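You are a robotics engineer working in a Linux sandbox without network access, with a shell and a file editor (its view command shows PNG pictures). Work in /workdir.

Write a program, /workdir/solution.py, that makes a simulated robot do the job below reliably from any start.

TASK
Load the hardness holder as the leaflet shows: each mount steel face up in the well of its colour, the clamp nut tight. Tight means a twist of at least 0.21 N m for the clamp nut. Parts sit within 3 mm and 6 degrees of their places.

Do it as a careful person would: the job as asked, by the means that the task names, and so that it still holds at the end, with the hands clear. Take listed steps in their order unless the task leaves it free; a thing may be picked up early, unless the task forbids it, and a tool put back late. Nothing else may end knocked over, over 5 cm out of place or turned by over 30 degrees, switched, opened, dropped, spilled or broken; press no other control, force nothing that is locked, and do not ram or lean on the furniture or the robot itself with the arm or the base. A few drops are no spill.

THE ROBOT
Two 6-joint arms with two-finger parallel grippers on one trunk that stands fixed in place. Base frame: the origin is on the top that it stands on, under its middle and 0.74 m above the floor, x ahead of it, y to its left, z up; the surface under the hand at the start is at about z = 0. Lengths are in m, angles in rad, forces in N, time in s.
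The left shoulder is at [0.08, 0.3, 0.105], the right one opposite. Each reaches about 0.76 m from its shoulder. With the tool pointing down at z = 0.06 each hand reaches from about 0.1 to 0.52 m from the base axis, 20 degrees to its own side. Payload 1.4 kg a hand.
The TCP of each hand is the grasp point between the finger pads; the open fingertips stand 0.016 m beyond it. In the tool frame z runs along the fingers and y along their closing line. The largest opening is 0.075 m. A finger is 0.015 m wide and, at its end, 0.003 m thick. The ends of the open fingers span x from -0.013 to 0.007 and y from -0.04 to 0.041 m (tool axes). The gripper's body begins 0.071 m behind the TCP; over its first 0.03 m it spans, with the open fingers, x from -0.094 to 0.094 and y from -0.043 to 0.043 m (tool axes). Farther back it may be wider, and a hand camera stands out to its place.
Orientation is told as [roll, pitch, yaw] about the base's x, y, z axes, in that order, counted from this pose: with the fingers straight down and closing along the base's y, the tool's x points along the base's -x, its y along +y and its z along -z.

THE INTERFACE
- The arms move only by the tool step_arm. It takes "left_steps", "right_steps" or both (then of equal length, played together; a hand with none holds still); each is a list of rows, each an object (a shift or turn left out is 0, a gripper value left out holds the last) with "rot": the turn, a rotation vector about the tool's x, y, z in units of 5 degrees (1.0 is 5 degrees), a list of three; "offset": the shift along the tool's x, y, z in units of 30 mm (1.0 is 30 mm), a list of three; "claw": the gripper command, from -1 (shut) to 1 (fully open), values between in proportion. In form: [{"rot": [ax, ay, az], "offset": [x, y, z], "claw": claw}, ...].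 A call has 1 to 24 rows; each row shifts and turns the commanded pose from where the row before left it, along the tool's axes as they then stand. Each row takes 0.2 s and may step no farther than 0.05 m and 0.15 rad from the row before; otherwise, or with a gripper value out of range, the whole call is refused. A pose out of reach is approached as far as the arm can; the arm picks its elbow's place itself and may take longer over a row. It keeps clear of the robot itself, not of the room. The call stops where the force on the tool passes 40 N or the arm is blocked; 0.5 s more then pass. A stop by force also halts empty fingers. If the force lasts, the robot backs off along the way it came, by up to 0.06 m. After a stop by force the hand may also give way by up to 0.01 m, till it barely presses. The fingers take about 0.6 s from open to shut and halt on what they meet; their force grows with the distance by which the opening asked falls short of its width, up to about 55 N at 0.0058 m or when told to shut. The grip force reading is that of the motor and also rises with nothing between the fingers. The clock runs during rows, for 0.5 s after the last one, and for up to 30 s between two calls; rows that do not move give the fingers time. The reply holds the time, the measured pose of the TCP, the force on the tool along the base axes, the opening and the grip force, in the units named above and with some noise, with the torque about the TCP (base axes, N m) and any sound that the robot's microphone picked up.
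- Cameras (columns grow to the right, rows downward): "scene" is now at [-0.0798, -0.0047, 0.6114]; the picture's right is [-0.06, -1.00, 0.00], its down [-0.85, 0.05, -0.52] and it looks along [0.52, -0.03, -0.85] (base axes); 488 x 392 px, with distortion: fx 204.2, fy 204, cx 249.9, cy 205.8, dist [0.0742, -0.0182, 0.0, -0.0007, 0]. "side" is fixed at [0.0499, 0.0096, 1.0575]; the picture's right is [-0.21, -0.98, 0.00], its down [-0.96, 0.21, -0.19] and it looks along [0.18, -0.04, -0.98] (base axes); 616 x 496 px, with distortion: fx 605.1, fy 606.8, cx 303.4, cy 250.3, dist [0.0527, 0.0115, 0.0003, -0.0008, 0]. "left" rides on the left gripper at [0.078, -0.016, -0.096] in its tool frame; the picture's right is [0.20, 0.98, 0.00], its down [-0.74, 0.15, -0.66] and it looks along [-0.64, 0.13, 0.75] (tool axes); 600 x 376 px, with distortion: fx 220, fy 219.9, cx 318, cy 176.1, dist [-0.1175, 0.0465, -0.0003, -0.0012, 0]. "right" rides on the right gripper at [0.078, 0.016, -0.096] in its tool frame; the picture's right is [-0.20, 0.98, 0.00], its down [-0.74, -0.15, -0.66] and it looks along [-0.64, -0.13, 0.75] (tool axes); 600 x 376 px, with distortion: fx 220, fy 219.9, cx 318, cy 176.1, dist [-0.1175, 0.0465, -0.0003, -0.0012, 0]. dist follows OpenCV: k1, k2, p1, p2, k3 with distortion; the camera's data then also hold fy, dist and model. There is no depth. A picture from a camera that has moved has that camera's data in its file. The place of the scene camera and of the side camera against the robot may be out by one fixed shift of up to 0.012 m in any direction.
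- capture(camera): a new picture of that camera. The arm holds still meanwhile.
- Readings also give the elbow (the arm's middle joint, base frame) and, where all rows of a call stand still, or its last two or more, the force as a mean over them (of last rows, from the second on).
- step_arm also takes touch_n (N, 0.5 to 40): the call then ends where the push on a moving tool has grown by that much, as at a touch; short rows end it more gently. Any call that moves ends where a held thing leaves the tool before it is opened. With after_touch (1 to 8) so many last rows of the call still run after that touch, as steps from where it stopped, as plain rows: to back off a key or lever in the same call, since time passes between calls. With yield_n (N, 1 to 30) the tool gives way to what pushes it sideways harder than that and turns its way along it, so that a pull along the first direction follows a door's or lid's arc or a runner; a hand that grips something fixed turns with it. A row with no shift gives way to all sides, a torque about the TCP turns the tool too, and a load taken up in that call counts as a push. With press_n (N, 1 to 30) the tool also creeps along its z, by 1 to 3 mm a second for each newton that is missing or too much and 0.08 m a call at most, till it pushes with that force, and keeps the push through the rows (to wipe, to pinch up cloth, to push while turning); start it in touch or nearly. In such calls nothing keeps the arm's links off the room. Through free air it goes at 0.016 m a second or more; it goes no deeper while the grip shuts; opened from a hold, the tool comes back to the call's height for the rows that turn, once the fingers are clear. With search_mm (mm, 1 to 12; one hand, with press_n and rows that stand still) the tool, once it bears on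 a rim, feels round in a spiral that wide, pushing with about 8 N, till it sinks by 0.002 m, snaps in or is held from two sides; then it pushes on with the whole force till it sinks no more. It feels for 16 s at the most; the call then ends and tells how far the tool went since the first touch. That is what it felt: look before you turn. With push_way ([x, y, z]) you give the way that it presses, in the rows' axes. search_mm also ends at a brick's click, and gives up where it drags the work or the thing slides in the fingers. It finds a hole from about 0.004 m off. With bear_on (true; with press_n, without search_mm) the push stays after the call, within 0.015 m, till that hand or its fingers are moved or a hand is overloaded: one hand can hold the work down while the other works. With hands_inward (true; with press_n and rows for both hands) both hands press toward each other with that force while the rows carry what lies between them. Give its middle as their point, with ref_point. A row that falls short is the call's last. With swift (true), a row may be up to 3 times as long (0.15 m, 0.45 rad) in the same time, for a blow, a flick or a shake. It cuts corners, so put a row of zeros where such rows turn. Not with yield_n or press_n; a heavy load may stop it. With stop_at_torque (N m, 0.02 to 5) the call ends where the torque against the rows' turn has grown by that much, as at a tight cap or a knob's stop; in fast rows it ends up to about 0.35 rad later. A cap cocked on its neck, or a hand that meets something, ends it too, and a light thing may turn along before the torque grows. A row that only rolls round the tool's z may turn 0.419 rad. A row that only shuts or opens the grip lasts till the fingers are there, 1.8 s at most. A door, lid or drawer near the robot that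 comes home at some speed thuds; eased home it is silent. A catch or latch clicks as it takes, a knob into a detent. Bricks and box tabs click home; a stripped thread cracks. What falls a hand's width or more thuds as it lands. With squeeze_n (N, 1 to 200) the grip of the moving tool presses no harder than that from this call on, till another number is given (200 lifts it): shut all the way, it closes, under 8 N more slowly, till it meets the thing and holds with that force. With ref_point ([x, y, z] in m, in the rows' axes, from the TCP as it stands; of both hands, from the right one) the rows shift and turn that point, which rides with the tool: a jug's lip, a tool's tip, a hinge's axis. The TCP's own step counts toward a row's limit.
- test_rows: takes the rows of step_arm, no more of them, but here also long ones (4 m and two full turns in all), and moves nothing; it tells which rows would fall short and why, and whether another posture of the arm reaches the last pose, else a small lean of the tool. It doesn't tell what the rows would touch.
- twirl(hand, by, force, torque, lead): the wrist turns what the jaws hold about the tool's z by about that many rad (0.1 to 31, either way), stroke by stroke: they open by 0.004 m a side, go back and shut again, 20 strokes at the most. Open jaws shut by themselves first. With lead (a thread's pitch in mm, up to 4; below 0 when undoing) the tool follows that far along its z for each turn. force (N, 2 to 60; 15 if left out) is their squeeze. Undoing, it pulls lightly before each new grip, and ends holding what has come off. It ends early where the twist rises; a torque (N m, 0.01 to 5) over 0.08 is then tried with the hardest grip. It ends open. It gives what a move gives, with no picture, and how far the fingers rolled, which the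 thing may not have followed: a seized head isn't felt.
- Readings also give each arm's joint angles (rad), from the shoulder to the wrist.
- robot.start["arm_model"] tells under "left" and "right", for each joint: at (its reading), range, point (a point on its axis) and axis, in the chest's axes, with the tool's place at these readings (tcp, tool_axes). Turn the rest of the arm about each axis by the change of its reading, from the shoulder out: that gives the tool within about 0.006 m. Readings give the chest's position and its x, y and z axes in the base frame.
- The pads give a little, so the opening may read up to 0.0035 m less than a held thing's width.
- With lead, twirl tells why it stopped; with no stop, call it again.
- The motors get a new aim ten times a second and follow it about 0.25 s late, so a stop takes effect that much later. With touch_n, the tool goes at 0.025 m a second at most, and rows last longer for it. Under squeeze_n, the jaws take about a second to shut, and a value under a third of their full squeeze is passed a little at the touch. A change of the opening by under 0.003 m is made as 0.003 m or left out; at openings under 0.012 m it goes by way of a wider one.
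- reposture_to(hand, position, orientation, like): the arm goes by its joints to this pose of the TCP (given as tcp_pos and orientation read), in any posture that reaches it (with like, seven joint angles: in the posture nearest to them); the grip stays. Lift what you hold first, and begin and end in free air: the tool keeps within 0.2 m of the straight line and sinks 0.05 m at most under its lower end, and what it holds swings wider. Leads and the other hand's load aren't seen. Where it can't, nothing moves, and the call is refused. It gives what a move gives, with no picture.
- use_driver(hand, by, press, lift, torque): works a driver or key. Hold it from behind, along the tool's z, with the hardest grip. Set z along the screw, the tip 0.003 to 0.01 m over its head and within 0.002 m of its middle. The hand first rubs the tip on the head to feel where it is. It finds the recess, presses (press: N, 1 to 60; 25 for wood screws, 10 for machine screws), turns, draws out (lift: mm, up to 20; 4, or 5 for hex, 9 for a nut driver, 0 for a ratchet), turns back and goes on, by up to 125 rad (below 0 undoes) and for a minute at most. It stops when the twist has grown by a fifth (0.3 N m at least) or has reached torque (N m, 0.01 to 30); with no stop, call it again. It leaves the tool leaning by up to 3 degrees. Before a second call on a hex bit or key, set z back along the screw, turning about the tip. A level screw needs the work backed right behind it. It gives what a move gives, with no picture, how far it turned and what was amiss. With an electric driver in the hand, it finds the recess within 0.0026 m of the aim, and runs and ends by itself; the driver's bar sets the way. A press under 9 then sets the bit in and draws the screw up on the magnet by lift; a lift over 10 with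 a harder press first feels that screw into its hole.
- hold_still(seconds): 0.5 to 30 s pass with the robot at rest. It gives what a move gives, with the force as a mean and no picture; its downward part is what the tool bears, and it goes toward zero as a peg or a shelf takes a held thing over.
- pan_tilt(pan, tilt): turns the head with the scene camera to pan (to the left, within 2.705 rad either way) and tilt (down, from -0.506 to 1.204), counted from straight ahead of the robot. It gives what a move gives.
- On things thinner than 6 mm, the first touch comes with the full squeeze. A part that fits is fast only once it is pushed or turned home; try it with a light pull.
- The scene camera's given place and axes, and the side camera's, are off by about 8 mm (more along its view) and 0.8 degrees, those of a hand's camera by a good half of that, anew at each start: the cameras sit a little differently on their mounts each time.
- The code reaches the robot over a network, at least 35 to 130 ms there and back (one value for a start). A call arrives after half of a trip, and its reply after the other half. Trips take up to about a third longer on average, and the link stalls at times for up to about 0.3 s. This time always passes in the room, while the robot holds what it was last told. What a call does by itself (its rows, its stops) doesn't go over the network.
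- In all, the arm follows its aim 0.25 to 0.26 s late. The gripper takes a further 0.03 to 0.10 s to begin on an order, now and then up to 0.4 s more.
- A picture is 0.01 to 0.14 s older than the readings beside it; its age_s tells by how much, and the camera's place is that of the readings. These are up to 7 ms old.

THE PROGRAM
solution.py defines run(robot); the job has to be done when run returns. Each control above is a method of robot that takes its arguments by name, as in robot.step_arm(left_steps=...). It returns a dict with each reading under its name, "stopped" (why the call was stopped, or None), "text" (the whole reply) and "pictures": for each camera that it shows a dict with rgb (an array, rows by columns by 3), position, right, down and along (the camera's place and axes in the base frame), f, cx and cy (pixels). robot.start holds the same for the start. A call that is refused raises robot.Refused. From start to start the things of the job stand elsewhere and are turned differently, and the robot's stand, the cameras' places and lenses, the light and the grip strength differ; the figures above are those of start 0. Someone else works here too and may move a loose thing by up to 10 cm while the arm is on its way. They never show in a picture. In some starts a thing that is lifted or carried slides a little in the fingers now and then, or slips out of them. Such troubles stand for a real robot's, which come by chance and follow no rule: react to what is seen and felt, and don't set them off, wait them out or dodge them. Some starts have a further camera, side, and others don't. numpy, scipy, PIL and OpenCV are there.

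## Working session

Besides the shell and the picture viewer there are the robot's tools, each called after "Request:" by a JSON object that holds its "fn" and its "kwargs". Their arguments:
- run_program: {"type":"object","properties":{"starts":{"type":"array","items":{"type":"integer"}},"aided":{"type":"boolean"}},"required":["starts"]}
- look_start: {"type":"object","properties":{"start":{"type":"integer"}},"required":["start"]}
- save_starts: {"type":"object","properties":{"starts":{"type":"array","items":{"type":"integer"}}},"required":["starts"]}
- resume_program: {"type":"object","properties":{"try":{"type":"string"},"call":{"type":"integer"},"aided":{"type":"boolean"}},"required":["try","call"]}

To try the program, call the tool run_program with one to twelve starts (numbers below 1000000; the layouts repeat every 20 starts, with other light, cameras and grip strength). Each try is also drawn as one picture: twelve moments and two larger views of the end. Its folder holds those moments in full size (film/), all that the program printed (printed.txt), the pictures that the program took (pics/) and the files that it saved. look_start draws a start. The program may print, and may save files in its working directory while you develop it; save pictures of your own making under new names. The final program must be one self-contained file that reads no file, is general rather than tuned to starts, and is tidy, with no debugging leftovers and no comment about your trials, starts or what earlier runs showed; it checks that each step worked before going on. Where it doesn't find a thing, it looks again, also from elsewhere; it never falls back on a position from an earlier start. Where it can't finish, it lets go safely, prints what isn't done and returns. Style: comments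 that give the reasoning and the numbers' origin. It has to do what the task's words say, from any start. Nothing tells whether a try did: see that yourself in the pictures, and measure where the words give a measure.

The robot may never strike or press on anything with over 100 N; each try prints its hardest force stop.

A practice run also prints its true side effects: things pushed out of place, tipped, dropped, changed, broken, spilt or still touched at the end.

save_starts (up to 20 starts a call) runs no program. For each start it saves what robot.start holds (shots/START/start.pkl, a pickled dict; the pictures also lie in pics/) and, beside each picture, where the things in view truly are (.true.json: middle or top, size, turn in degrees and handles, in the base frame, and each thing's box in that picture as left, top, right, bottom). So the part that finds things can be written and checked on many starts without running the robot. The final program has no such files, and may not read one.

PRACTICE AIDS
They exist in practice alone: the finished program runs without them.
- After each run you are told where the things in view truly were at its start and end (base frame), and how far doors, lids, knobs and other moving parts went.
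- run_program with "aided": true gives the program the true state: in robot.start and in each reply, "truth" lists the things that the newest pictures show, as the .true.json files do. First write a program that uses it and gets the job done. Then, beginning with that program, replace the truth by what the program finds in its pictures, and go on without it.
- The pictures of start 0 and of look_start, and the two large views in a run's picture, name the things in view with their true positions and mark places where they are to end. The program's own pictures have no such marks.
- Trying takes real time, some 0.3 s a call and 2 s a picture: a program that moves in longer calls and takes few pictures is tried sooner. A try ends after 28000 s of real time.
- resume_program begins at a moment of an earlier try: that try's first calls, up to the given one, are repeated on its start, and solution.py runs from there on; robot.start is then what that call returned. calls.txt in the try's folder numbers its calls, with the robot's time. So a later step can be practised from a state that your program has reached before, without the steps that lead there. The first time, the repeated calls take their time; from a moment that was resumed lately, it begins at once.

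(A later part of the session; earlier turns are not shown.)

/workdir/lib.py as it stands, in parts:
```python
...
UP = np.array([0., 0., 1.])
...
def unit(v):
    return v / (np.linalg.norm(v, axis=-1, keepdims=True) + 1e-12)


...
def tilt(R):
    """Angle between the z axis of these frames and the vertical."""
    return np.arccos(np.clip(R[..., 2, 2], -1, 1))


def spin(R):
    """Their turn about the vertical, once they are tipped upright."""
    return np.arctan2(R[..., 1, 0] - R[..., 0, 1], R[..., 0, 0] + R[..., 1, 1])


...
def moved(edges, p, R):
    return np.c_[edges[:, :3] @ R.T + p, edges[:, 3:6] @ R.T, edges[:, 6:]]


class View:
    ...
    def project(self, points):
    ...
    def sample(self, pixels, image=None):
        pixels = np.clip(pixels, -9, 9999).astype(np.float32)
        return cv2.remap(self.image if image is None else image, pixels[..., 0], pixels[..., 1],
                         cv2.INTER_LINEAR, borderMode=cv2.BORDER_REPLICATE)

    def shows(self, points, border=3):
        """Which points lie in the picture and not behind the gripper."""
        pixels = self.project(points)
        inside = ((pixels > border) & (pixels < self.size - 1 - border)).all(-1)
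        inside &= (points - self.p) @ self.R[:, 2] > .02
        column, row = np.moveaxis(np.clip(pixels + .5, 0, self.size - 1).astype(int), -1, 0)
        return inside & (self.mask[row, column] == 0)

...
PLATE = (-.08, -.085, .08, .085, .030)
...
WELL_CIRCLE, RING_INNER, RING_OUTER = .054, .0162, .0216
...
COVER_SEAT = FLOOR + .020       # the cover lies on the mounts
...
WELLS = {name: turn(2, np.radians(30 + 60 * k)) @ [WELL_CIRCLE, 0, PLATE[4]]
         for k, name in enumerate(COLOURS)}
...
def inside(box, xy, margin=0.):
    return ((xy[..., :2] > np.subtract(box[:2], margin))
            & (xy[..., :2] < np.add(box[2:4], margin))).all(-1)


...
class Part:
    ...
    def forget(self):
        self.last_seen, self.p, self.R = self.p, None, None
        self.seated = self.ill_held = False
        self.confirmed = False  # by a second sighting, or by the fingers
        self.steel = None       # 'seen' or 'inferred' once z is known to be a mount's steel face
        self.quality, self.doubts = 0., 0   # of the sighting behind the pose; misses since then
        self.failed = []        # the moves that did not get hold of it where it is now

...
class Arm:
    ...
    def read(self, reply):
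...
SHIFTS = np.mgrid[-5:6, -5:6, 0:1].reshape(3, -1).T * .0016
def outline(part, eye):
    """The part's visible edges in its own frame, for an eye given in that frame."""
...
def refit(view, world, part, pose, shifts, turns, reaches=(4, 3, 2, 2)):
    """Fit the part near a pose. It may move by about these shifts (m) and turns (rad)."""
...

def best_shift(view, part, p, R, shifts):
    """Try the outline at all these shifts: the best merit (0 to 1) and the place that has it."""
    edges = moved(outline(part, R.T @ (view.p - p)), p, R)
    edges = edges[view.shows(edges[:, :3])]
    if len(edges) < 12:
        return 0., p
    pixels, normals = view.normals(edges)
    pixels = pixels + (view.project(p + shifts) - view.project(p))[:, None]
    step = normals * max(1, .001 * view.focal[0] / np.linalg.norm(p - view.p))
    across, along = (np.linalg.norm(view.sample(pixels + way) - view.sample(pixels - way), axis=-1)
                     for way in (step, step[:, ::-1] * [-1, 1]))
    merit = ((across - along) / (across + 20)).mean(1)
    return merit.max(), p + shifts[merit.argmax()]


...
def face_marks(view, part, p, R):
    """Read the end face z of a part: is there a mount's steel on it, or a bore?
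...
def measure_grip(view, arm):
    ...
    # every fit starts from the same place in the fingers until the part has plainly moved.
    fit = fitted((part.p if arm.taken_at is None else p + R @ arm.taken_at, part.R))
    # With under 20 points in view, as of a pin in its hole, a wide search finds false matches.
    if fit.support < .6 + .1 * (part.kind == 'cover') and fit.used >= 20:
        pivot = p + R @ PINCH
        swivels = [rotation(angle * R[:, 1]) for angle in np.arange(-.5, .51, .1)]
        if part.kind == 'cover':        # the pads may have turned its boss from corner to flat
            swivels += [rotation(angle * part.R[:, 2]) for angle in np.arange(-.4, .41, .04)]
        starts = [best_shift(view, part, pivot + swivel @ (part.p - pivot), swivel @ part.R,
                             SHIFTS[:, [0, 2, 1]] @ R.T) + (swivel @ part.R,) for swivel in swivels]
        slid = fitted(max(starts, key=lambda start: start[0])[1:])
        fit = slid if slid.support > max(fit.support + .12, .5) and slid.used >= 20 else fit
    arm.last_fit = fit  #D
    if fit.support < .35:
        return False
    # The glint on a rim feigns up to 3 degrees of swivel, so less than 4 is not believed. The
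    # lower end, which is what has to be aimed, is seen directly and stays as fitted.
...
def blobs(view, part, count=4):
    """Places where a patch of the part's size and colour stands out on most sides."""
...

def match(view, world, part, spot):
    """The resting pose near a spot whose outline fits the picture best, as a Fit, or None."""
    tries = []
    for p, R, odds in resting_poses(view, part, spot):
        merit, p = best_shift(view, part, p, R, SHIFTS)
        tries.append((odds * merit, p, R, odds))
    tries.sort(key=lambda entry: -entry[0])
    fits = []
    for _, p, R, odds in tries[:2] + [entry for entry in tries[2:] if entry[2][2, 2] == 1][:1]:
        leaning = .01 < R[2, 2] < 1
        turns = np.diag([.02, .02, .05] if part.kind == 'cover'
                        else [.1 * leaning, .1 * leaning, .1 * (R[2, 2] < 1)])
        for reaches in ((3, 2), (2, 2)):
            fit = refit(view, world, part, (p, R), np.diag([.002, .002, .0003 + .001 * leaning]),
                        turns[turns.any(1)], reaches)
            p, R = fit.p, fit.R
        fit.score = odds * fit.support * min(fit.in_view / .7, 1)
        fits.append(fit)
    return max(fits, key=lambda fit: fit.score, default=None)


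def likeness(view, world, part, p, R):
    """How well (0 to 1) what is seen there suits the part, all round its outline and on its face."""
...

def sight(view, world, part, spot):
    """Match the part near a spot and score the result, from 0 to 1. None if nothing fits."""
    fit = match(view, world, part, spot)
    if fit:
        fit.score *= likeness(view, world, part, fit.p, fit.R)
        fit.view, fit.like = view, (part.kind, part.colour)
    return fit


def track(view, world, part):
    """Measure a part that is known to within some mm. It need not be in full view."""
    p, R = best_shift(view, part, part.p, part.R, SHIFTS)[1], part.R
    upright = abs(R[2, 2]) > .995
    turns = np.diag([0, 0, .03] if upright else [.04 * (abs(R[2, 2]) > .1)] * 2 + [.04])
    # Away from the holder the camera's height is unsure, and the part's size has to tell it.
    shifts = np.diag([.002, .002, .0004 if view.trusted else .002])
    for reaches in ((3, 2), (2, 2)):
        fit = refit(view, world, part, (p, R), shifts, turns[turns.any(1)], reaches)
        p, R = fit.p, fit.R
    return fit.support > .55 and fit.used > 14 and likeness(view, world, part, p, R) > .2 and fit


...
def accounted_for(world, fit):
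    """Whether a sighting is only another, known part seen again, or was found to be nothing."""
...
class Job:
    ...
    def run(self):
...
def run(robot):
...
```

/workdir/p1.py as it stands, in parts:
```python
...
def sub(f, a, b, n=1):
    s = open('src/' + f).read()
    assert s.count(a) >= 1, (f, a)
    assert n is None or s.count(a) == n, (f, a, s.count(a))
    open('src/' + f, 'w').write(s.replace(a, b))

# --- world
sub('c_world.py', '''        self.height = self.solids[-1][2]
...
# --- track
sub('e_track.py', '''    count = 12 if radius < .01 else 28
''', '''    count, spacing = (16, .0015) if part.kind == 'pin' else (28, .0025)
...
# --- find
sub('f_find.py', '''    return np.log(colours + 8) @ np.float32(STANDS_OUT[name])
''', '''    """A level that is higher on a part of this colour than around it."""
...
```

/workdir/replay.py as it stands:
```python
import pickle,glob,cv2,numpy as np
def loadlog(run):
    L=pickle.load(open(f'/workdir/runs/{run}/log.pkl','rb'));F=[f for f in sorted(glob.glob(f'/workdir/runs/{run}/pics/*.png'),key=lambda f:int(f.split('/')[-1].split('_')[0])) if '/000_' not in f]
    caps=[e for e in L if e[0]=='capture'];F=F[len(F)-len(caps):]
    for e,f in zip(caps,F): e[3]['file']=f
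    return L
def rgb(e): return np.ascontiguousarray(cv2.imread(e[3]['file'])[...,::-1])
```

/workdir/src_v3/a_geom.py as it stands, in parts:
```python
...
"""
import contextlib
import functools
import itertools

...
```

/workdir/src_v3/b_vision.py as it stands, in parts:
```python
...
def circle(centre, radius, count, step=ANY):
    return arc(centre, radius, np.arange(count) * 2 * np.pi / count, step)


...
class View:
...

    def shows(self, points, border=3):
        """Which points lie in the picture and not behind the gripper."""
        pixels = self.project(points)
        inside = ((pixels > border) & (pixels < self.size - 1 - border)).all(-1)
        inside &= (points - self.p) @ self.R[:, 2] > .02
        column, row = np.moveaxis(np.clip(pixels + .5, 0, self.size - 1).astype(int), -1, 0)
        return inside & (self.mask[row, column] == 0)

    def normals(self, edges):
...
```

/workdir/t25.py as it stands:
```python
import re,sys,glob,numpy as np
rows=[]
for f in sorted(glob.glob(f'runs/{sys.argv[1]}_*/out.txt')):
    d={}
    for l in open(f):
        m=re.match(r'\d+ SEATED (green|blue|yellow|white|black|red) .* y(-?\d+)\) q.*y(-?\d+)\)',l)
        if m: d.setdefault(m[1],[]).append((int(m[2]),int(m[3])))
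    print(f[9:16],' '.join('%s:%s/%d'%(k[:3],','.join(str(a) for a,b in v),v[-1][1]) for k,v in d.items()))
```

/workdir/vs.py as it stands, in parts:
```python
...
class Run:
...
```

```bash
cd /workdir; cat > p6.py <<'E'
exec(open('p1.py').read().split('# --- world')[0])
sub('e_track.py', '''def best_shift(view, part, p, R, shifts):
    """Try the outline at all these shifts: the best merit (0 to 1) and the place that has it."""
    edges = moved(outline(part, R.T @ (view.p - p)), p, R)
    edges = edges[view.shows(edges[:, :3])]
    if len(edges) < 12:
        return 0., p
    pixels, normals = view.normals(edges)
    pixels = pixels + (view.project(p + shifts) - view.project(p))[:, None]
    step = normals * max(1, .001 * view.focal[0] / np.linalg.norm(p - view.p))
    across, along = (np.linalg.norm(view.sample(pixels + way) - view.sample(pixels - way), axis=-1)
                     for way in (step, step[:, ::-1] * [-1, 1]))
    merit = ((across - along) / (across + 20)).mean(1)
    return merit.max(), p + shifts[merit.argmax()]
''', '''def best_shift(views, part, p, R, shifts=SHIFTS):
    """Try the outline at all these shifts: the best merit (0 to 1) and the place that has it."""
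    merit = np.zeros(len(shifts))
    for view in views:
        edges = moved(outline(part, R.T @ (view.p - p)), p, R)
        edges = edges[view.shows(edges[:, :3])]
        if len(edges) >= 12:
            pixels, normals = view.normals(edges)
            pixels = pixels + (view.project(p + shifts) - view.project(p))[:, None]
            step = normals * max(1, .001 * view.focal[0] / np.linalg.norm(p - view.p))
            across, along = (np.linalg.norm(view.sample(pixels + way) - view.sample(pixels - way),
                                            axis=-1) for way in (step, step[:, ::-1] * [-1, 1]))
            merit += ((across - along) / (across + 20)).mean(1) / len(views)
    return merit.max(), p + shifts[merit.argmax()] * merit.any()
''')
sub('e_track.py', "starts = [best_shift(view, part,", "starts = [best_shift([view], part,")
sub('f_find.py', "best_shift(view, part, part.p, part.R, SHIFTS)[1]", "best_shift([view], part, part.p, part.R)[1]")
sub('f_find.py', '''def match(view, world, part, spot):
    """The resting pose near a spot whose outline fits the picture best, as a Fit, or None."""
''', '''def match(view, world, part, spot, others):
    """The resting pose near a spot whose outline fits this view and the others best, or None."""
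''')
sub('f_find.py', "merit, p = best_shift(view, part, p, R, SHIFTS)", "merit, p = best_shift([view, *others], part, p, R)")
sub('f_find.py', '''        fit.score = odds * fit.support * min(fit.in_view / .7, 1)
''', '''        checks = [refit(other, world, part, (p, R), .0007 * np.eye(3), [], (2, 2)) for other in others]
        fit.score = odds * np.mean([f.support * min(f.in_view / .7, 1) for f in [fit, *checks]])
        fit.sups = [f.support for f in [fit, *checks]]  #D
''')
sub('f_find.py', '''def sight(view, world, part, spot):
    """Match the part near a spot and score the result, from 0 to 1. None if nothing fits."""
    fit = match(view, world, part, spot)
    if fit:
        fit.score *= likeness(view, world, part, fit.p, fit.R)
''', '''def sight(view, world, part, spot, others=()):
    """Match the part near a spot and score the result, from 0 to 1. None if nothing fits."""
    fit = match(view, world, part, spot, others)
    if fit:
        fit.shape = fit.score  #D
        fit.score *= np.mean([likeness(seen, world, part, fit.p, fit.R) for seen in [view, *others]])
''')
E
python3 p6.py;./build.sh empty.py; cat > t35.py <<'E'
import sys,time
from vs import *
from lib import *
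R=Run(sys.argv[1]);name=sys.argv[2];lo,hi=map(int,sys.argv[3:5]);c=np.array(eval(sys.argv[5]))*1e-3
ns=[]
for n in sorted(R.V):
    if not lo<=n<=hi or R.V[n]['held'] or not R.V[n]['trusted']: continue
    v=R.view(n)
    if v.shows(c,15) and np.linalg.norm(c-v.p)<.28 and unit(v.p-c)[2]>.6: ns.append(n)
rng=np.random.default_rng(0);print(ns)
for k in range(int(sys.argv[6])):
    while True:
        t=sorted(rng.choice(ns,3,replace=False)) if k else ns[:3];rays=[unit(R.V[n]['p']-c) for n in t]
        if not k or min(np.linalg.norm(a-b) for a,b in itertools.combinations(rays,2))>.3: break
    V=[R.view(n) for n in t];w=V[-1].world;part=[p for p in w.parts if p.name.startswith(name)][0];part.forget();t0=time.time();fits=[]
    for v in V:
        spots=[s for s in blobs(v,part) if inside(PLATE,v.p+(s-v.p)*(.04-v.p[2])/(s[2]-v.p[2]),.01)]+([WELLS[part.colour]+.007*UP] if part.kind=='mount' else [])
        fits+=[f for f in (sight(v,w,part,s,[o for o in V if o is not v]) for s in spots) if f and not accounted_for(w,f)]
    print([int(x) for x in t],'%.1fs'%(time.time()-t0),' | '.join('%s T%.0f h%.0f shape %.2f sc %.2f'%(f.p*1e3,np.degrees(tilt(f.R)),np.degrees(np.arctan2(f.R[1,2],f.R[0,2])),f.shape,f.score) for f in sorted(fits,key=lambda f:-f.score)[:2]))
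E
export OMP_NUM_THREADS=1 OPENBLAS_NUM_THREADS=1; python3 t35.py 020_start98 white 94 250 '[-46,-27,37]' 5 & python3 t35.py 020_start98 white 381 860 '[-46,-27,37]' 6 > v/o2.txt; wait; cat v/o2.txt; python3 t35.py 020_start84 second 632 950 '[-54,5,36]' 6
```

```text
[98, 101, 103, 105, 107, 109, 112, 115, 117, 149, 151, 153, 168, 174, 211, 213]
[98, 101, 103] 3.7s [-46.4 -27.2  37. ] T90 h-81 shape 0.61 sc 0.34 | [-46.7 -27.5  37. ] T90 h96 shape 0.61 sc 0.33
[98, 101, 213] 3.8s [-46.4 -27.2  37. ] T90 h99 shape 0.57 sc 0.32 | [-46.7 -27.4  37. ] T90 h96 shape 0.56 sc 0.32
[105, 151, 168] 3.3s [-47.2 -27.9  37. ] T90 h-81 shape 0.58 sc 0.29 | [-47.  -23.8  40. ] T0 h0 shape 0.54 sc 0.20
[98, 117, 168] 3.1s [-46.5 -27.1  37. ] T90 h96 shape 0.63 sc 0.28 | [-45.9 -24.4  40. ] T0 h0 shape 0.62 sc 0.21
[109, 115, 151] 2.7s [-45.5 -27.1  36.3] T12 h173 shape 0.62 sc 0.19 | [-46.  -27.7  36.3] T17 h-84 shape 0.56 sc 0.18
[398, 404, 426, 468, 474, 507, 523, 525, 529, 531, 533, 535, 537, 539, 541, 580, 582, 584, 643, 646, 654, 688, 690, 705, 708, 710, 712, 714, 716, 718, 720, 722, 724, 726, 728, 755, 757, 759, 777, 792, 794, 796, 798, 800, 802, 806, 831, 833, 835, 849, 856]
[398, 404, 426] 4.5s [-45.9 -30.2  38.2] T37 h-164 shape 0.48 sc 0.37 | [-52.4 -32.2  40. ] T0 h0 shape 0.44 sc 0.30
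[710, 722, 806] 4.4s [-47.  -30.4  40. ] T0 h0 shape 0.50 sc 0.26 | [-50.1 -26.6  40. ] T0 h0 shape 0.48 sc 0.25
[539, 728, 794] 4.0s [-44.9 -27.   32. ] T0 h0 shape 0.56 sc 0.32 | [-48.9 -28.2  40. ] T0 h0 shape 0.56 sc 0.27
[404, 714, 798] 3.7s [-50.3 -26.3  38.1] T26 h-36 shape 0.45 sc 0.31 | [-47.3 -29.9  40. ] T0 h0 shape 0.49 sc 0.27
[474, 529, 796] 3.9s [-46.  -26.8  37. ] T90 h-85 shape 0.56 sc 0.40 | [-46.3 -26.6  37. ] T90 h-83 shape 0.57 sc 0.40
[398, 404, 646] 3.7s [-51.3 -30.3  36.1] T15 h76 shape 0.50 sc 0.29 | [-48.3 -27.5  36. ] T19 h-108 shape 0.55 sc 0.24
[632, 634, 636, 638, 640, 642, 644, 646, 672, 674, 688, 761, 765, 794, 802, 804, 844, 846, 848, 902, 908, 942]
[632, 634, 636] 2.5s [-52.7   7.2  39.8] T70 h178 shape 0.45 sc 0.36 | [-54.8   6.5  46.1] T46 h17 shape 0.38 sc 0.21
[761, 794, 846] 2.1s [-53.8   8.3  36. ] T90 h177 shape 0.40 sc 0.18 | [-34.9  46.4  47. ] T0 h0 shape 0.21 sc 0.01
[642, 802, 846] 2.3s [-53.9   4.9  36. ] T90 h9 shape 0.73 sc 0.63 | [-53.4   2.8  36. ] T90 h-3 shape 0.44 sc 0.26
[632, 761, 846] 2.2s [-54.2   5.8  36. ] T90 h-171 shape 0.71 sc 0.51 | [-53.8   6.3  43.3] T60 h14 shape 0.44 sc 0.23
[634, 644, 688] 2.3s [-54.    5.8  36. ] T90 h-171 shape 0.65 sc 0.50 | [-54.2   9.   36. ] T90 h-4 shape 0.45 sc 0.25
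[632, 672, 942] 2.2s [-53.1   6.4  43.6] T60 h-176 shape 0.39 sc 0.25
```

```bash
cd /workdir; cat > t36.py <<'E'
import sys,time,glob,multiprocessing as mp
from vs import *
from lib import *
def one(run):
    R=Run(run);c=np.array([0,0,.03]);ns=[];out=[];rng=np.random.default_rng(0)
    for n in sorted(R.V):
        if R.V[n]['held'] or not R.V[n]['trusted'] or n>420 or not .17<np.linalg.norm(c-R.V[n]['p'])<.3 or unit(R.V[n]['p']-c)[2]<.6: continue
        if R.view(n).shows(c,25): ns.append(n)
    for i in range(0,len(ns)-2,3):
        t=ns[i:i+3];V=[R.view(n) for n in t];w=V[-1].world
        if len({sum(p.seated for p in v.world.parts) for v in V})>1: continue
        for part in [w.mounts[k] for k in (3,4,2,1)]+[w.pins[1],w.washer,w.nut]:
            if part.seated or part.p is None: continue
            keep=part.p,part.R;part.forget();fits=[]
            for v in V:
                spots=[s for s in blobs(v,part) if inside(PLATE,v.p+(s-v.p)*(.04-v.p[2])/(s[2]-v.p[2]),.01)]+([WELLS[part.colour]+.007*UP] if part.kind=='mount' else [])
                fits+=[f for f in (sight(v,w,part,s,[o for o in V if o is not v]) for s in spots) if f and not accounted_for(w,f) and inside(PLATE,f.p)]
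            part.p,part.R=keep
            f=max(fits,key=lambda f:f.score,default=None)
            if f: out.append((part.name,f.score,f.shape,run[4:],t,f.p*1e3,np.degrees(tilt(f.R))))
        if len(out)>10: break
    return out
with mp.Pool(2) as P: rows=sum(P.map(one,[r[5:] for r in sorted(glob.glob('runs/020_*')) if not r.endswith('98')]),[])
for k in sorted({r[0] for r in rows}):
    X=sorted([r for r in rows if r[0]==k],key=lambda r:-r[1]);print(k,len(X),' '.join('%.2f'%r[1] for r in X[:12]))
    for r in X[:2]: print('    shape %.2f'%r[2],*r[3:])
E
export OMP_NUM_THREADS=1 OPENBLAS_NUM_THREADS=1; time python3 t36.py
```

```text
black mount 7 0.50 0.47 0.35 0.34 0.34 0.28 0.21
    shape 0.62 start90 [4, 8, 14] [ 46.  -26.2  36. ] 17.781077880144586
    shape 0.68 start91 [4, 8, 15] [ 45.2 -26.2  40. ] 0.0
blue mount 10 0.20 0.19 0.17 0.17 0.16 0.10 0.09 0.09 0.07 0.06
    shape 0.44 start90 [4, 8, 14] [ 0.6 47.9 40. ] 0.0
    shape 0.50 start94 [12, 14, 22] [-1.1 52.4 32. ] 0.0
clamp nut 9 0.34 0.32 0.20 0.20 0.19 0.19 0.18 0.17 0.14
    shape 0.59 start90 [4, 8, 14] [  3.  -50.3  38. ] 0.0
    shape 0.49 start94 [12, 14, 22] [  1.2 -48.8  38. ] 0.0
second guide pin 9 0.24 0.17 0.14 0.13 0.07 0.07 0.06 0.04 0.03
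    shape 0.39 start91 [4, 8, 15] [-58.7  19.3  36. ] 90.0
    shape 0.33 start94 [12, 14, 22] [-54.5  12.3  36. ] 90.0
washer 8 0.13 0.02 0.01 0.00 0.00 0.00 0.00 0.00
    shape 0.43 start97 [14, 23, 31] [-41.4  21.6  32. ] 0.0
    shape 0.60 start96 [10, 12, 19] [-44.5  26.9  32. ] 0.0
white mount 7 0.21 0.21 0.19 0.17 0.14 0.09 0.08
    shape 0.45 start84 [12, 20, 31] [-41.1 -22.4  40. ] 0.0
    shape 0.47 start96 [10, 12, 19] [-42.  -21.9  40. ] 0.0
yellow mount 10 0.23 0.21 0.21 0.20 0.17 0.15 0.14 0.14 0.09 0.02
    shape 0.51 start90 [4, 8, 14] [-40.5  22.7  40. ] 0.0
    shape 0.54 start96 [10, 12, 19] [-44.3  26.7  32. ] 0.0
real	1m46.766s
user	3m6.203s
sys	0m5.048s
```

```bash
cd /workdir; cat > p7.py <<'E'
exec(open('p1.py').read().split('# --- world')[0])
sub('e_track.py', '''        edges = moved(outline(part, R.T @ (view.p - p)), p, R)
        edges = edges[view.shows(edges[:, :3])]
        if len(edges) >= 12:
            pixels, normals = view.normals(edges)
            pixels = pixels + (view.project(p + shifts) - view.project(p))[:, None]
            step = normals * max(1, .001 * view.focal[0] / np.linalg.norm(p - view.p))
            across, along = (np.linalg.norm(view.sample(pixels + way) - view.sample(pixels - way),
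                                            axis=-1) for way in (step, step[:, ::-1] * [-1, 1]))
            merit += ((across - along) / (across + 20)).mean(1) / len(views)
''', '''        pixels, normals = view.normals(moved(outline(part, R.T @ (view.p - p)), p, R))
        pixels = pixels + (view.project(p + shifts) - view.project(p))[:, None]
        step = normals * max(1, .001 * view.focal[0] / np.linalg.norm(p - view.p))
        across, along = (np.linalg.norm(view.sample(pixels + way) - view.sample(pixels - way),
                                        axis=-1) for way in (step, step[:, ::-1] * [-1, 1]))
        seen = view.open_at(pixels)
        merit += ((seen * (across - along) / (across + 20)).sum(1)
                  / np.maximum(seen.sum(1), .5 * len(normals)) / len(views))
''')
sub('b_vision.py', '''    def shows(self, points, border=3):
        """Which points lie in the picture and not behind the gripper."""
        pixels = self.project(points)
        inside = ((pixels > border) & (pixels < self.size - 1 - border)).all(-1)
        inside &= (points - self.p) @ self.R[:, 2] > .02
        column, row = np.moveaxis(np.clip(pixels + .5, 0, self.size - 1).astype(int), -1, 0)
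        return inside & (self.mask[row, column] == 0)
''', '''    def open_at(self, pixels, border=3):
        """Which pixels lie in the picture and are not masked."""
        inside = ((pixels > border) & (pixels < self.size - 1 - border)).all(-1)
        column, row = np.moveaxis(np.clip(pixels + .5, 0, self.size - 1).astype(int), -1, 0)
        return inside & (self.mask[row, column] == 0)

    def shows(self, points, border=3):
        return self.open_at(self.project(points), border) & ((points - self.p) @ self.R[:, 2] > .02)
''')
open('src/f_find.py','a').write('''def without_rings(view, part):
    """A copy of a view that is blind to the rings' edges, and to the ring of the part's colour."""
    view = copy.copy(view)
    view.mask = view.mask.copy()
    for name, well in WELLS.items():
        for radius in (np.linspace(RING_INNER, RING_OUTER, 4) if name == part.colour != 'black'
                       else (RING_INNER, RING_OUTER)):
            ring = view.project(circle(well, radius, 48)[:, :3])
            cv2.polylines(view.mask, [(16 * ring).astype(np.int32)], True, 1, 2, shift=4)
    return view


def on_holder(views, world, part):
    """The best sighting of a part on the plate, or None. One view is easily deceived there."""
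    blind, fits = [without_rings(view, part) for view in views], []
    for view, first in zip(views, blind):
        # The blobs are given at the board's height.
        spots = [view.p + (spot - view.p) * (COVER_SEAT - view.p[2]) / (spot[2] - view.p[2])
                 for spot in blobs(view, part)]
        spots += [WELLS[part.colour] + .007 * UP] if part.kind == 'mount' else []
        fits += [sight(first, world, part, spot, [other for other in blind if other is not first])
                 for spot in spots if inside(PLATE, spot, .015)]
    return max((fit for fit in fits if fit and inside(PLATE, fit.p) and not accounted_for(world, fit)),
               key=lambda fit: fit.score, default=None)


''')
sub('a_geom.py', 'import contextlib\n', 'import contextlib\nimport copy\n')
sub('f_find.py', "fit.score = odds * np.mean([f.support * min(f.in_view / .7, 1) for f in [fit, *checks]])",
 "enough = .5 if others else .7\n        fit.score = odds * np.mean([f.support * min(f.in_view / enough, 1) for f in [fit, *checks]])")
E
python3 p7.py;./build.sh empty.py; python3 - <<'E'
import re
s=open('t35.py').read();a=s.index('    for v in V:\n        spots');b=s.index('    print([int');open('t35.py','w').write(s[:a]+'    fits=list(filter(None,[on_holder(V,w,part)]))\n'+s[b:])
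s=open('t36.py').read();a=s.index('            for v in V:\n                spots');b=s.index('            part.p,part.R=keep');open('t36.py','w').write(s[:a]+'            fits=list(filter(None,[on_holder(V,w,part)]))\n'+s[b:])
E
export OMP_NUM_THREADS=1 OPENBLAS_NUM_THREADS=1; python3 t35.py 020_start98 white 94 250 '[-46,-27,37]' 6 |tail -n +2 & python3 t35.py 020_start98 white 381 860 '[-46,-27,37]' 8 |tail -n +2 > v/o2.txt; wait; cat v/o2.txt; python3 t35.py 020_start84 second 632 950 '[-54,5,36]' 6|tail -n +2; python3 t36.py
```

```text
[98, 101, 103] 5.3s [-46.1 -27.2  37. ] T90 h95 shape 0.57 sc 0.29
[98, 101, 213] 4.7s [-46.5 -27.1  37. ] T90 h-82 shape 0.50 sc 0.24
[105, 151, 168] 4.8s [-46.8 -27.7  37. ] T90 h-84 shape 0.59 sc 0.27
[98, 117, 168] 5.2s [-46.9 -27.7  37. ] T90 h-84 shape 0.54 sc 0.27
[109, 115, 151] 4.3s [-45.9 -26.6  37. ] T90 h-83 shape 0.52 sc 0.22
[109, 151, 174] 4.4s [-46.4 -26.9  37. ] T90 h96 shape 0.64 sc 0.31
[398, 404, 426] 6.6s [-46.  -26.8  37. ] T90 h-85 shape 0.60 sc 0.42
[710, 722, 806] 5.9s [-45.9 -27.1  37. ] T90 h-81 shape 0.38 sc 0.16
[539, 728, 794] 6.4s [-45.4 -27.5  37. ] T90 h-81 shape 0.48 sc 0.29
[404, 714, 798] 6.2s [-47.  -26.8  37. ] T90 h-85 shape 0.43 sc 0.15
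[474, 529, 796] 6.5s [-45.6 -26.7  37. ] T90 h-84 shape 0.48 sc 0.30
[398, 404, 646] 6.7s [-44.8 -26.8  37. ] T90 h-83 shape 0.47 sc 0.27
[712, 724, 726] 5.0s [-46.9 -31.4  40. ] T0 h0 shape 0.37 sc 0.13
[646, 705, 759] 5.8s [-45.2 -29.8  40. ] T0 h0 shape 0.34 sc 0.15
[632, 634, 636] 4.2s [-54.4   6.2  36. ] T90 h-179 shape 0.46 sc 0.34
[761, 794, 846] 3.5s [-54.    5.5  36. ] T90 h10 shape 0.58 sc 0.37
[642, 802, 846] 3.7s [-54.    5.8  36. ] T90 h9 shape 0.74 sc 0.65
[632, 761, 846] 3.7s [-54.    5.8  36. ] T90 h-171 shape 0.74 sc 0.55
[634, 644, 688] 3.8s [-54.    5.7  36. ] T90 h-170 shape 0.67 sc 0.53
[632, 672, 942] 3.6s [-53.2   4.   36. ] T90 h-179 shape 0.44 sc 0.31
black mount 7 0.13 0.10 0.10 0.09 0.08 0.06 0.06
    shape 0.39 start84 [88, 90, 201] [ -0.7 -51.6  38.9] 31.29034031281461
    shape 0.49 start91 [4, 8, 15] [  0.8 -50.8  35.9] 14.460019310246535
blue mount 10 0.04 0.04 0.03 0.03 0.03 0.03 0.03 0.02 0.02 0.02
    shape 0.20 start84 [88, 90, 201] [ 1.1 61.9 36.1] 17.104072365345395
    shape 0.16 start90 [4, 8, 14] [ 6.9 48.8 40. ] 0.0
clamp nut 9 0.18 0.11 0.11 0.10 0.10 0.06 0.06 0.05 0.04
    shape 0.35 start91 [4, 8, 15] [ 63.  -69.2  22.2] 28.94591352584689
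    shape 0.27 start90 [4, 8, 14] [ 64.6 -68.2  22.3] 29.121085146444248
second guide pin 10 0.19 0.17 0.15 0.12 0.10 0.08 0.04 0.03 0.02 0.02
    shape 0.33 start83 [4, 8, 12] [-50.5   9.3  47. ] 0.0
    shape 0.43 start92 [4, 8, 25] [-51.5  13.5  47. ] 0.0
washer 7 0.05 0.03 0.02 0.01 0.00 0.00 0.00
    shape 0.17 start97 [14, 23, 31] [-49.6  12.7  44.6] 90.0
    shape 0.29 start90 [4, 8, 14] [-42.4  23.6  38.7] 28.857069112796374
white mount 7 0.12 0.10 0.10 0.07 0.07 0.06 0.03
    shape 0.37 start84 [88, 90, 201] [  6.9 -70.3  37.9] 25.661619568476773
    shape 0.26 start94 [12, 14, 22] [-46.8 -18.7  38.1] 29.073345890703614
yellow mount 10 0.11 0.10 0.09 0.05 0.04 0.04 0.04 0.03 0.02 0.01
    shape 0.31 start84 [12, 20, 31] [-40.1  24.2  38. ] 26.818075736703207
    shape 0.31 start91 [4, 8, 15] [-38.8  27.2  38. ] 27.919478764891142
```

```bash
cd /workdir; cat > t37.py <<'E'
import sys,re,glob,collections,multiprocessing as mp
from vs import *
from lib import *
def one(run):
    R=Run(run);out=[];seen=set()
    for l in open(f'runs/{run}/out.txt'):
        m=re.match(r'(\d+) SEATED (green|blue|yellow|white|black|red) \(([-\d. ]+) T',l)
        if m:
            v=R.view(int(m[1]));part=[p for p in v.world.parts if p.name.startswith(m[2])][0];p=np.array(m[3].split(),float)*1e-3
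            k=face_marks(v,part,p,np.eye(3));out.append((m[2] in seen,m[2],k[0] if k else -1,np.degrees(spin(k[2])) if k else 0,run[4:],m[1]));seen.add(m[2])
    return out
with mp.Pool(2) as P: rows=sum(P.map(one,[r[5:] for r in sorted(glob.glob('runs/019_*')+glob.glob('runs/020_*')) if not r.endswith(('63','72'))]),[])
for rev in (False,True):
    X=sorted([r for r in rows if r[0]==rev],key=lambda r:r[2]);print('review' if rev else 'after release',len(X),'median %.2f'%X[len(X)//2][2],'none',sum(r[2]<0 for r in X));print('  ',' '.join('%s:%.2f/%d'%r[1:4] for r in X if 0<=r[2]<.6))
E
export OMP_NUM_THREADS=1 OPENBLAS_NUM_THREADS=1; time python3 t37.py
```

```text
after release 113 median 0.85 none 0
   black:0.06/-55 black:0.07/3 black:0.11/-59 black:0.14/-54 black:0.16/-68 green:0.18/0 black:0.23/-64 black:0.24/2 white:0.25/3 black:0.26/179 green:0.28/3 green:0.34/0 red:0.36/-1 blue:0.42/3 green:0.47/1 black:0.48/-5 white:0.49/-4 green:0.53/0 black:0.55/2 black:0.57/1 blue:0.59/5 black:0.59/-1
review 115 median 0.88 none 4
   white:0.01/48 white:0.01/-26 white:0.01/78 white:0.07/-131 white:0.08/-157 white:0.09/59 white:0.25/-46 black:0.41/1 black:0.44/-1 white:0.55/-1
real	0m4.640s
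user	0m6.352s
sys	0m1.501s
```

```bash
cd /workdir; python3 t25.py 020; grep -n "black" runs/020_start97/out.txt | cut -c1-175 | tail -24
```

```text
start83 whi:0,1/1 red:0,-1/-1 bla:0,0/0 blu:1,0/0 gre:0,1/0 yel:0,0/0
start84 gre:0,0/0 yel:0,0/1 bla:0,1/1 red:0,0/0 blu:0,-1/-1 whi:0,0/1
start85 gre:0,0/0 bla:0,0/0 blu:0,0/-2 yel:0,0/0 red:0,0/0 whi:0,0/1
start90 yel:2,1/1 red:0,0/-1 bla:0,-1/-3 gre:-1,-1/-2 blu:1,0/-1 whi:0,0/0
start91 red:-1,-1,-2/-3 bla:2,2,2/1 yel:0,0,0/0 blu:0,0,0/0 whi:6,5,1,0/0 gre:0,0,0/1
start92 bla:1,1/-1 gre:0,-2/-5 red:0,0/0 blu:0,1/1 yel:-1,-1/-1 whi:-1,1/0
start94 gre:-1,-1/-1 whi:0,0/-1 red:1,0/0 yel:0,0/0 bla:1,1/0 blu:0,1/1
start96 gre:0,-1/-1 blu:1,0/0 yel:0,-1/-1 whi:-1,-1/-1 red:-1,-2/-3 bla:0,1/1
start97 blu:0,1/1 yel:0,0/0 gre:-1,-1/-1 bla:0,-1/-5 red:0,-1/-1 whi:0,2/3
start98 blu:0/0 yel:0/0 bla:0/1 red:0/-1 gre:1/2
start99 gre:0,0/0 yel:0,0/1 bla:0,-1/-1 red:0,0/0 whi:1,1/0 blu:0,-1/-2
1:6 search ['green mount', 'white mount', 'black mount', 'red mount', 'first guide pin', 'second guide pin', 'window cover', 'washer', 'clamp nut']
2:8 search ['green mount', 'white mount', 'black mount', 'red mount', 'first guide pin', 'second guide pin', 'window cover', 'washer', 'clamp nut']
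3:10 search ['white mount', 'black mount', 'red mount', 'second guide pin', 'window cover', 'clamp nut']
80:150 plan black (128.2 227.0 20.0 T0 y-166) q2.9 seen true(128 226 20 T0 y-166) left cost 0.2 yaw 449 pitch -8 FINAL [ -0. -54.  32.] T0
81:152   pick black (127.7 226.3 19.9 T0 y-166) q1.0 seen true(128 226 20 T0 y-166) fix 0.82/57 err [ -6.9  -0.2 -35.7]
82:154   pick black (127.7 227.0 19.8 T0 y-165) q1.0 seen true(128 226 20 T0 y-166) fix 0.82/56 err [ -0.7   2.2 -16. ]
83:156   pick black (127.7 227.3 19.7 T0 y-164) q1.0 seen true(128 226 20 T0 y-166) fix 0.84/54 err [1.6 2.3 1.8]
84:158   pick black (127.7 227.3 19.6 T0 y-163) q1.0 seen true(128 226 20 T0 y-166) fix 0.85/53 err [1.2 1.4 0.1]
86:161   feel black (129.6 227.3 20.9 T0 y-163) q1.0 seen true(130 227 20 T0 y-168) fix 0.88/59 sup 0.84 grip [ 0.1  0.3 18.4] [-7.9 -0.1] gap 28.3 F [ 0.  -0.6  0.6]
87:163   feel black (129.3 227.1 49.4 T0 y-163) q1.0 seen true(130 227 49 T0 y-168) fix 0.87/64 sup 0.85 grip [ 0.1  0.3 18.5] [-7.9 -0.1] gap 28.3 F [ 0.2  0.8 -1.1]
88:163 put black (129.3 227.1 49.4 T0 y-163) q1.0 seen true(130 227 49 T0 y-168) left cost 0.2 yaw 0 pitch 0 FINAL [ -0. -54.  32.] T0
89:166   feel black (-3.2 -59.8 57.9 T1 y-2) q1.0 seen true(-3 -60 58 T1 y-7) fix 0.83/257 sup 0.84 grip [ 0.1  0.3 19. ] [-7.9 -0.1] gap 28.3 F [-0.4 -0.4  0.8]
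90:169   feel black (0.2 -54.9 48.1 T0 y-0) q1.0 seen true(0 -55 49 T1 y-5) fix 0.86/262 sup 0.79 grip [ 0.   0.2 19.2] [-7.9 -0.1] gap 28.3 F [ 1.8 -4.3  0.7]
91:171   feel black (-0.5 -53.8 39.6 T0 y0) q1.0 seen true(0 -54 41 T0 y-5) fix 0.86/262 sup 0.56 grip [ 0.1  0.1 19.2] [-7.9 -0.1] gap 28.3 F [-1.  -0.2  0.5]
93:173   feel black (-0.1 -54.4 33.7 T0 y0) q1.0 seen true(0 -54 35 T0 y-5) fix 0.80/265 sup 0.85 grip [ 0.2  0.1 19.2] [-7.9 -0.1] gap 28.3 F [ 0.4 -0.2  0.5]
94:175   feel black (-0.1 -54.4 31.1 T1 y0) q1.0 seen true(0 -54 32 T0 y-5) fix 0.82/264 sup 0.97 grip [ 0.2  0.1 19.2] [-7.9 -0.1] gap 28.3 F [ 0.2 -1.   5.7]
96:178 SEATED black (-0.1 -53.8 31.9 T0 y0) q1.0 seen true(0 -54 32 T0 y-5)
165:292 SEATED black (-0.3 -54.4 32.0 T0 y-1) q1.0 seen true(0 -54 32 T0 y-5)
```

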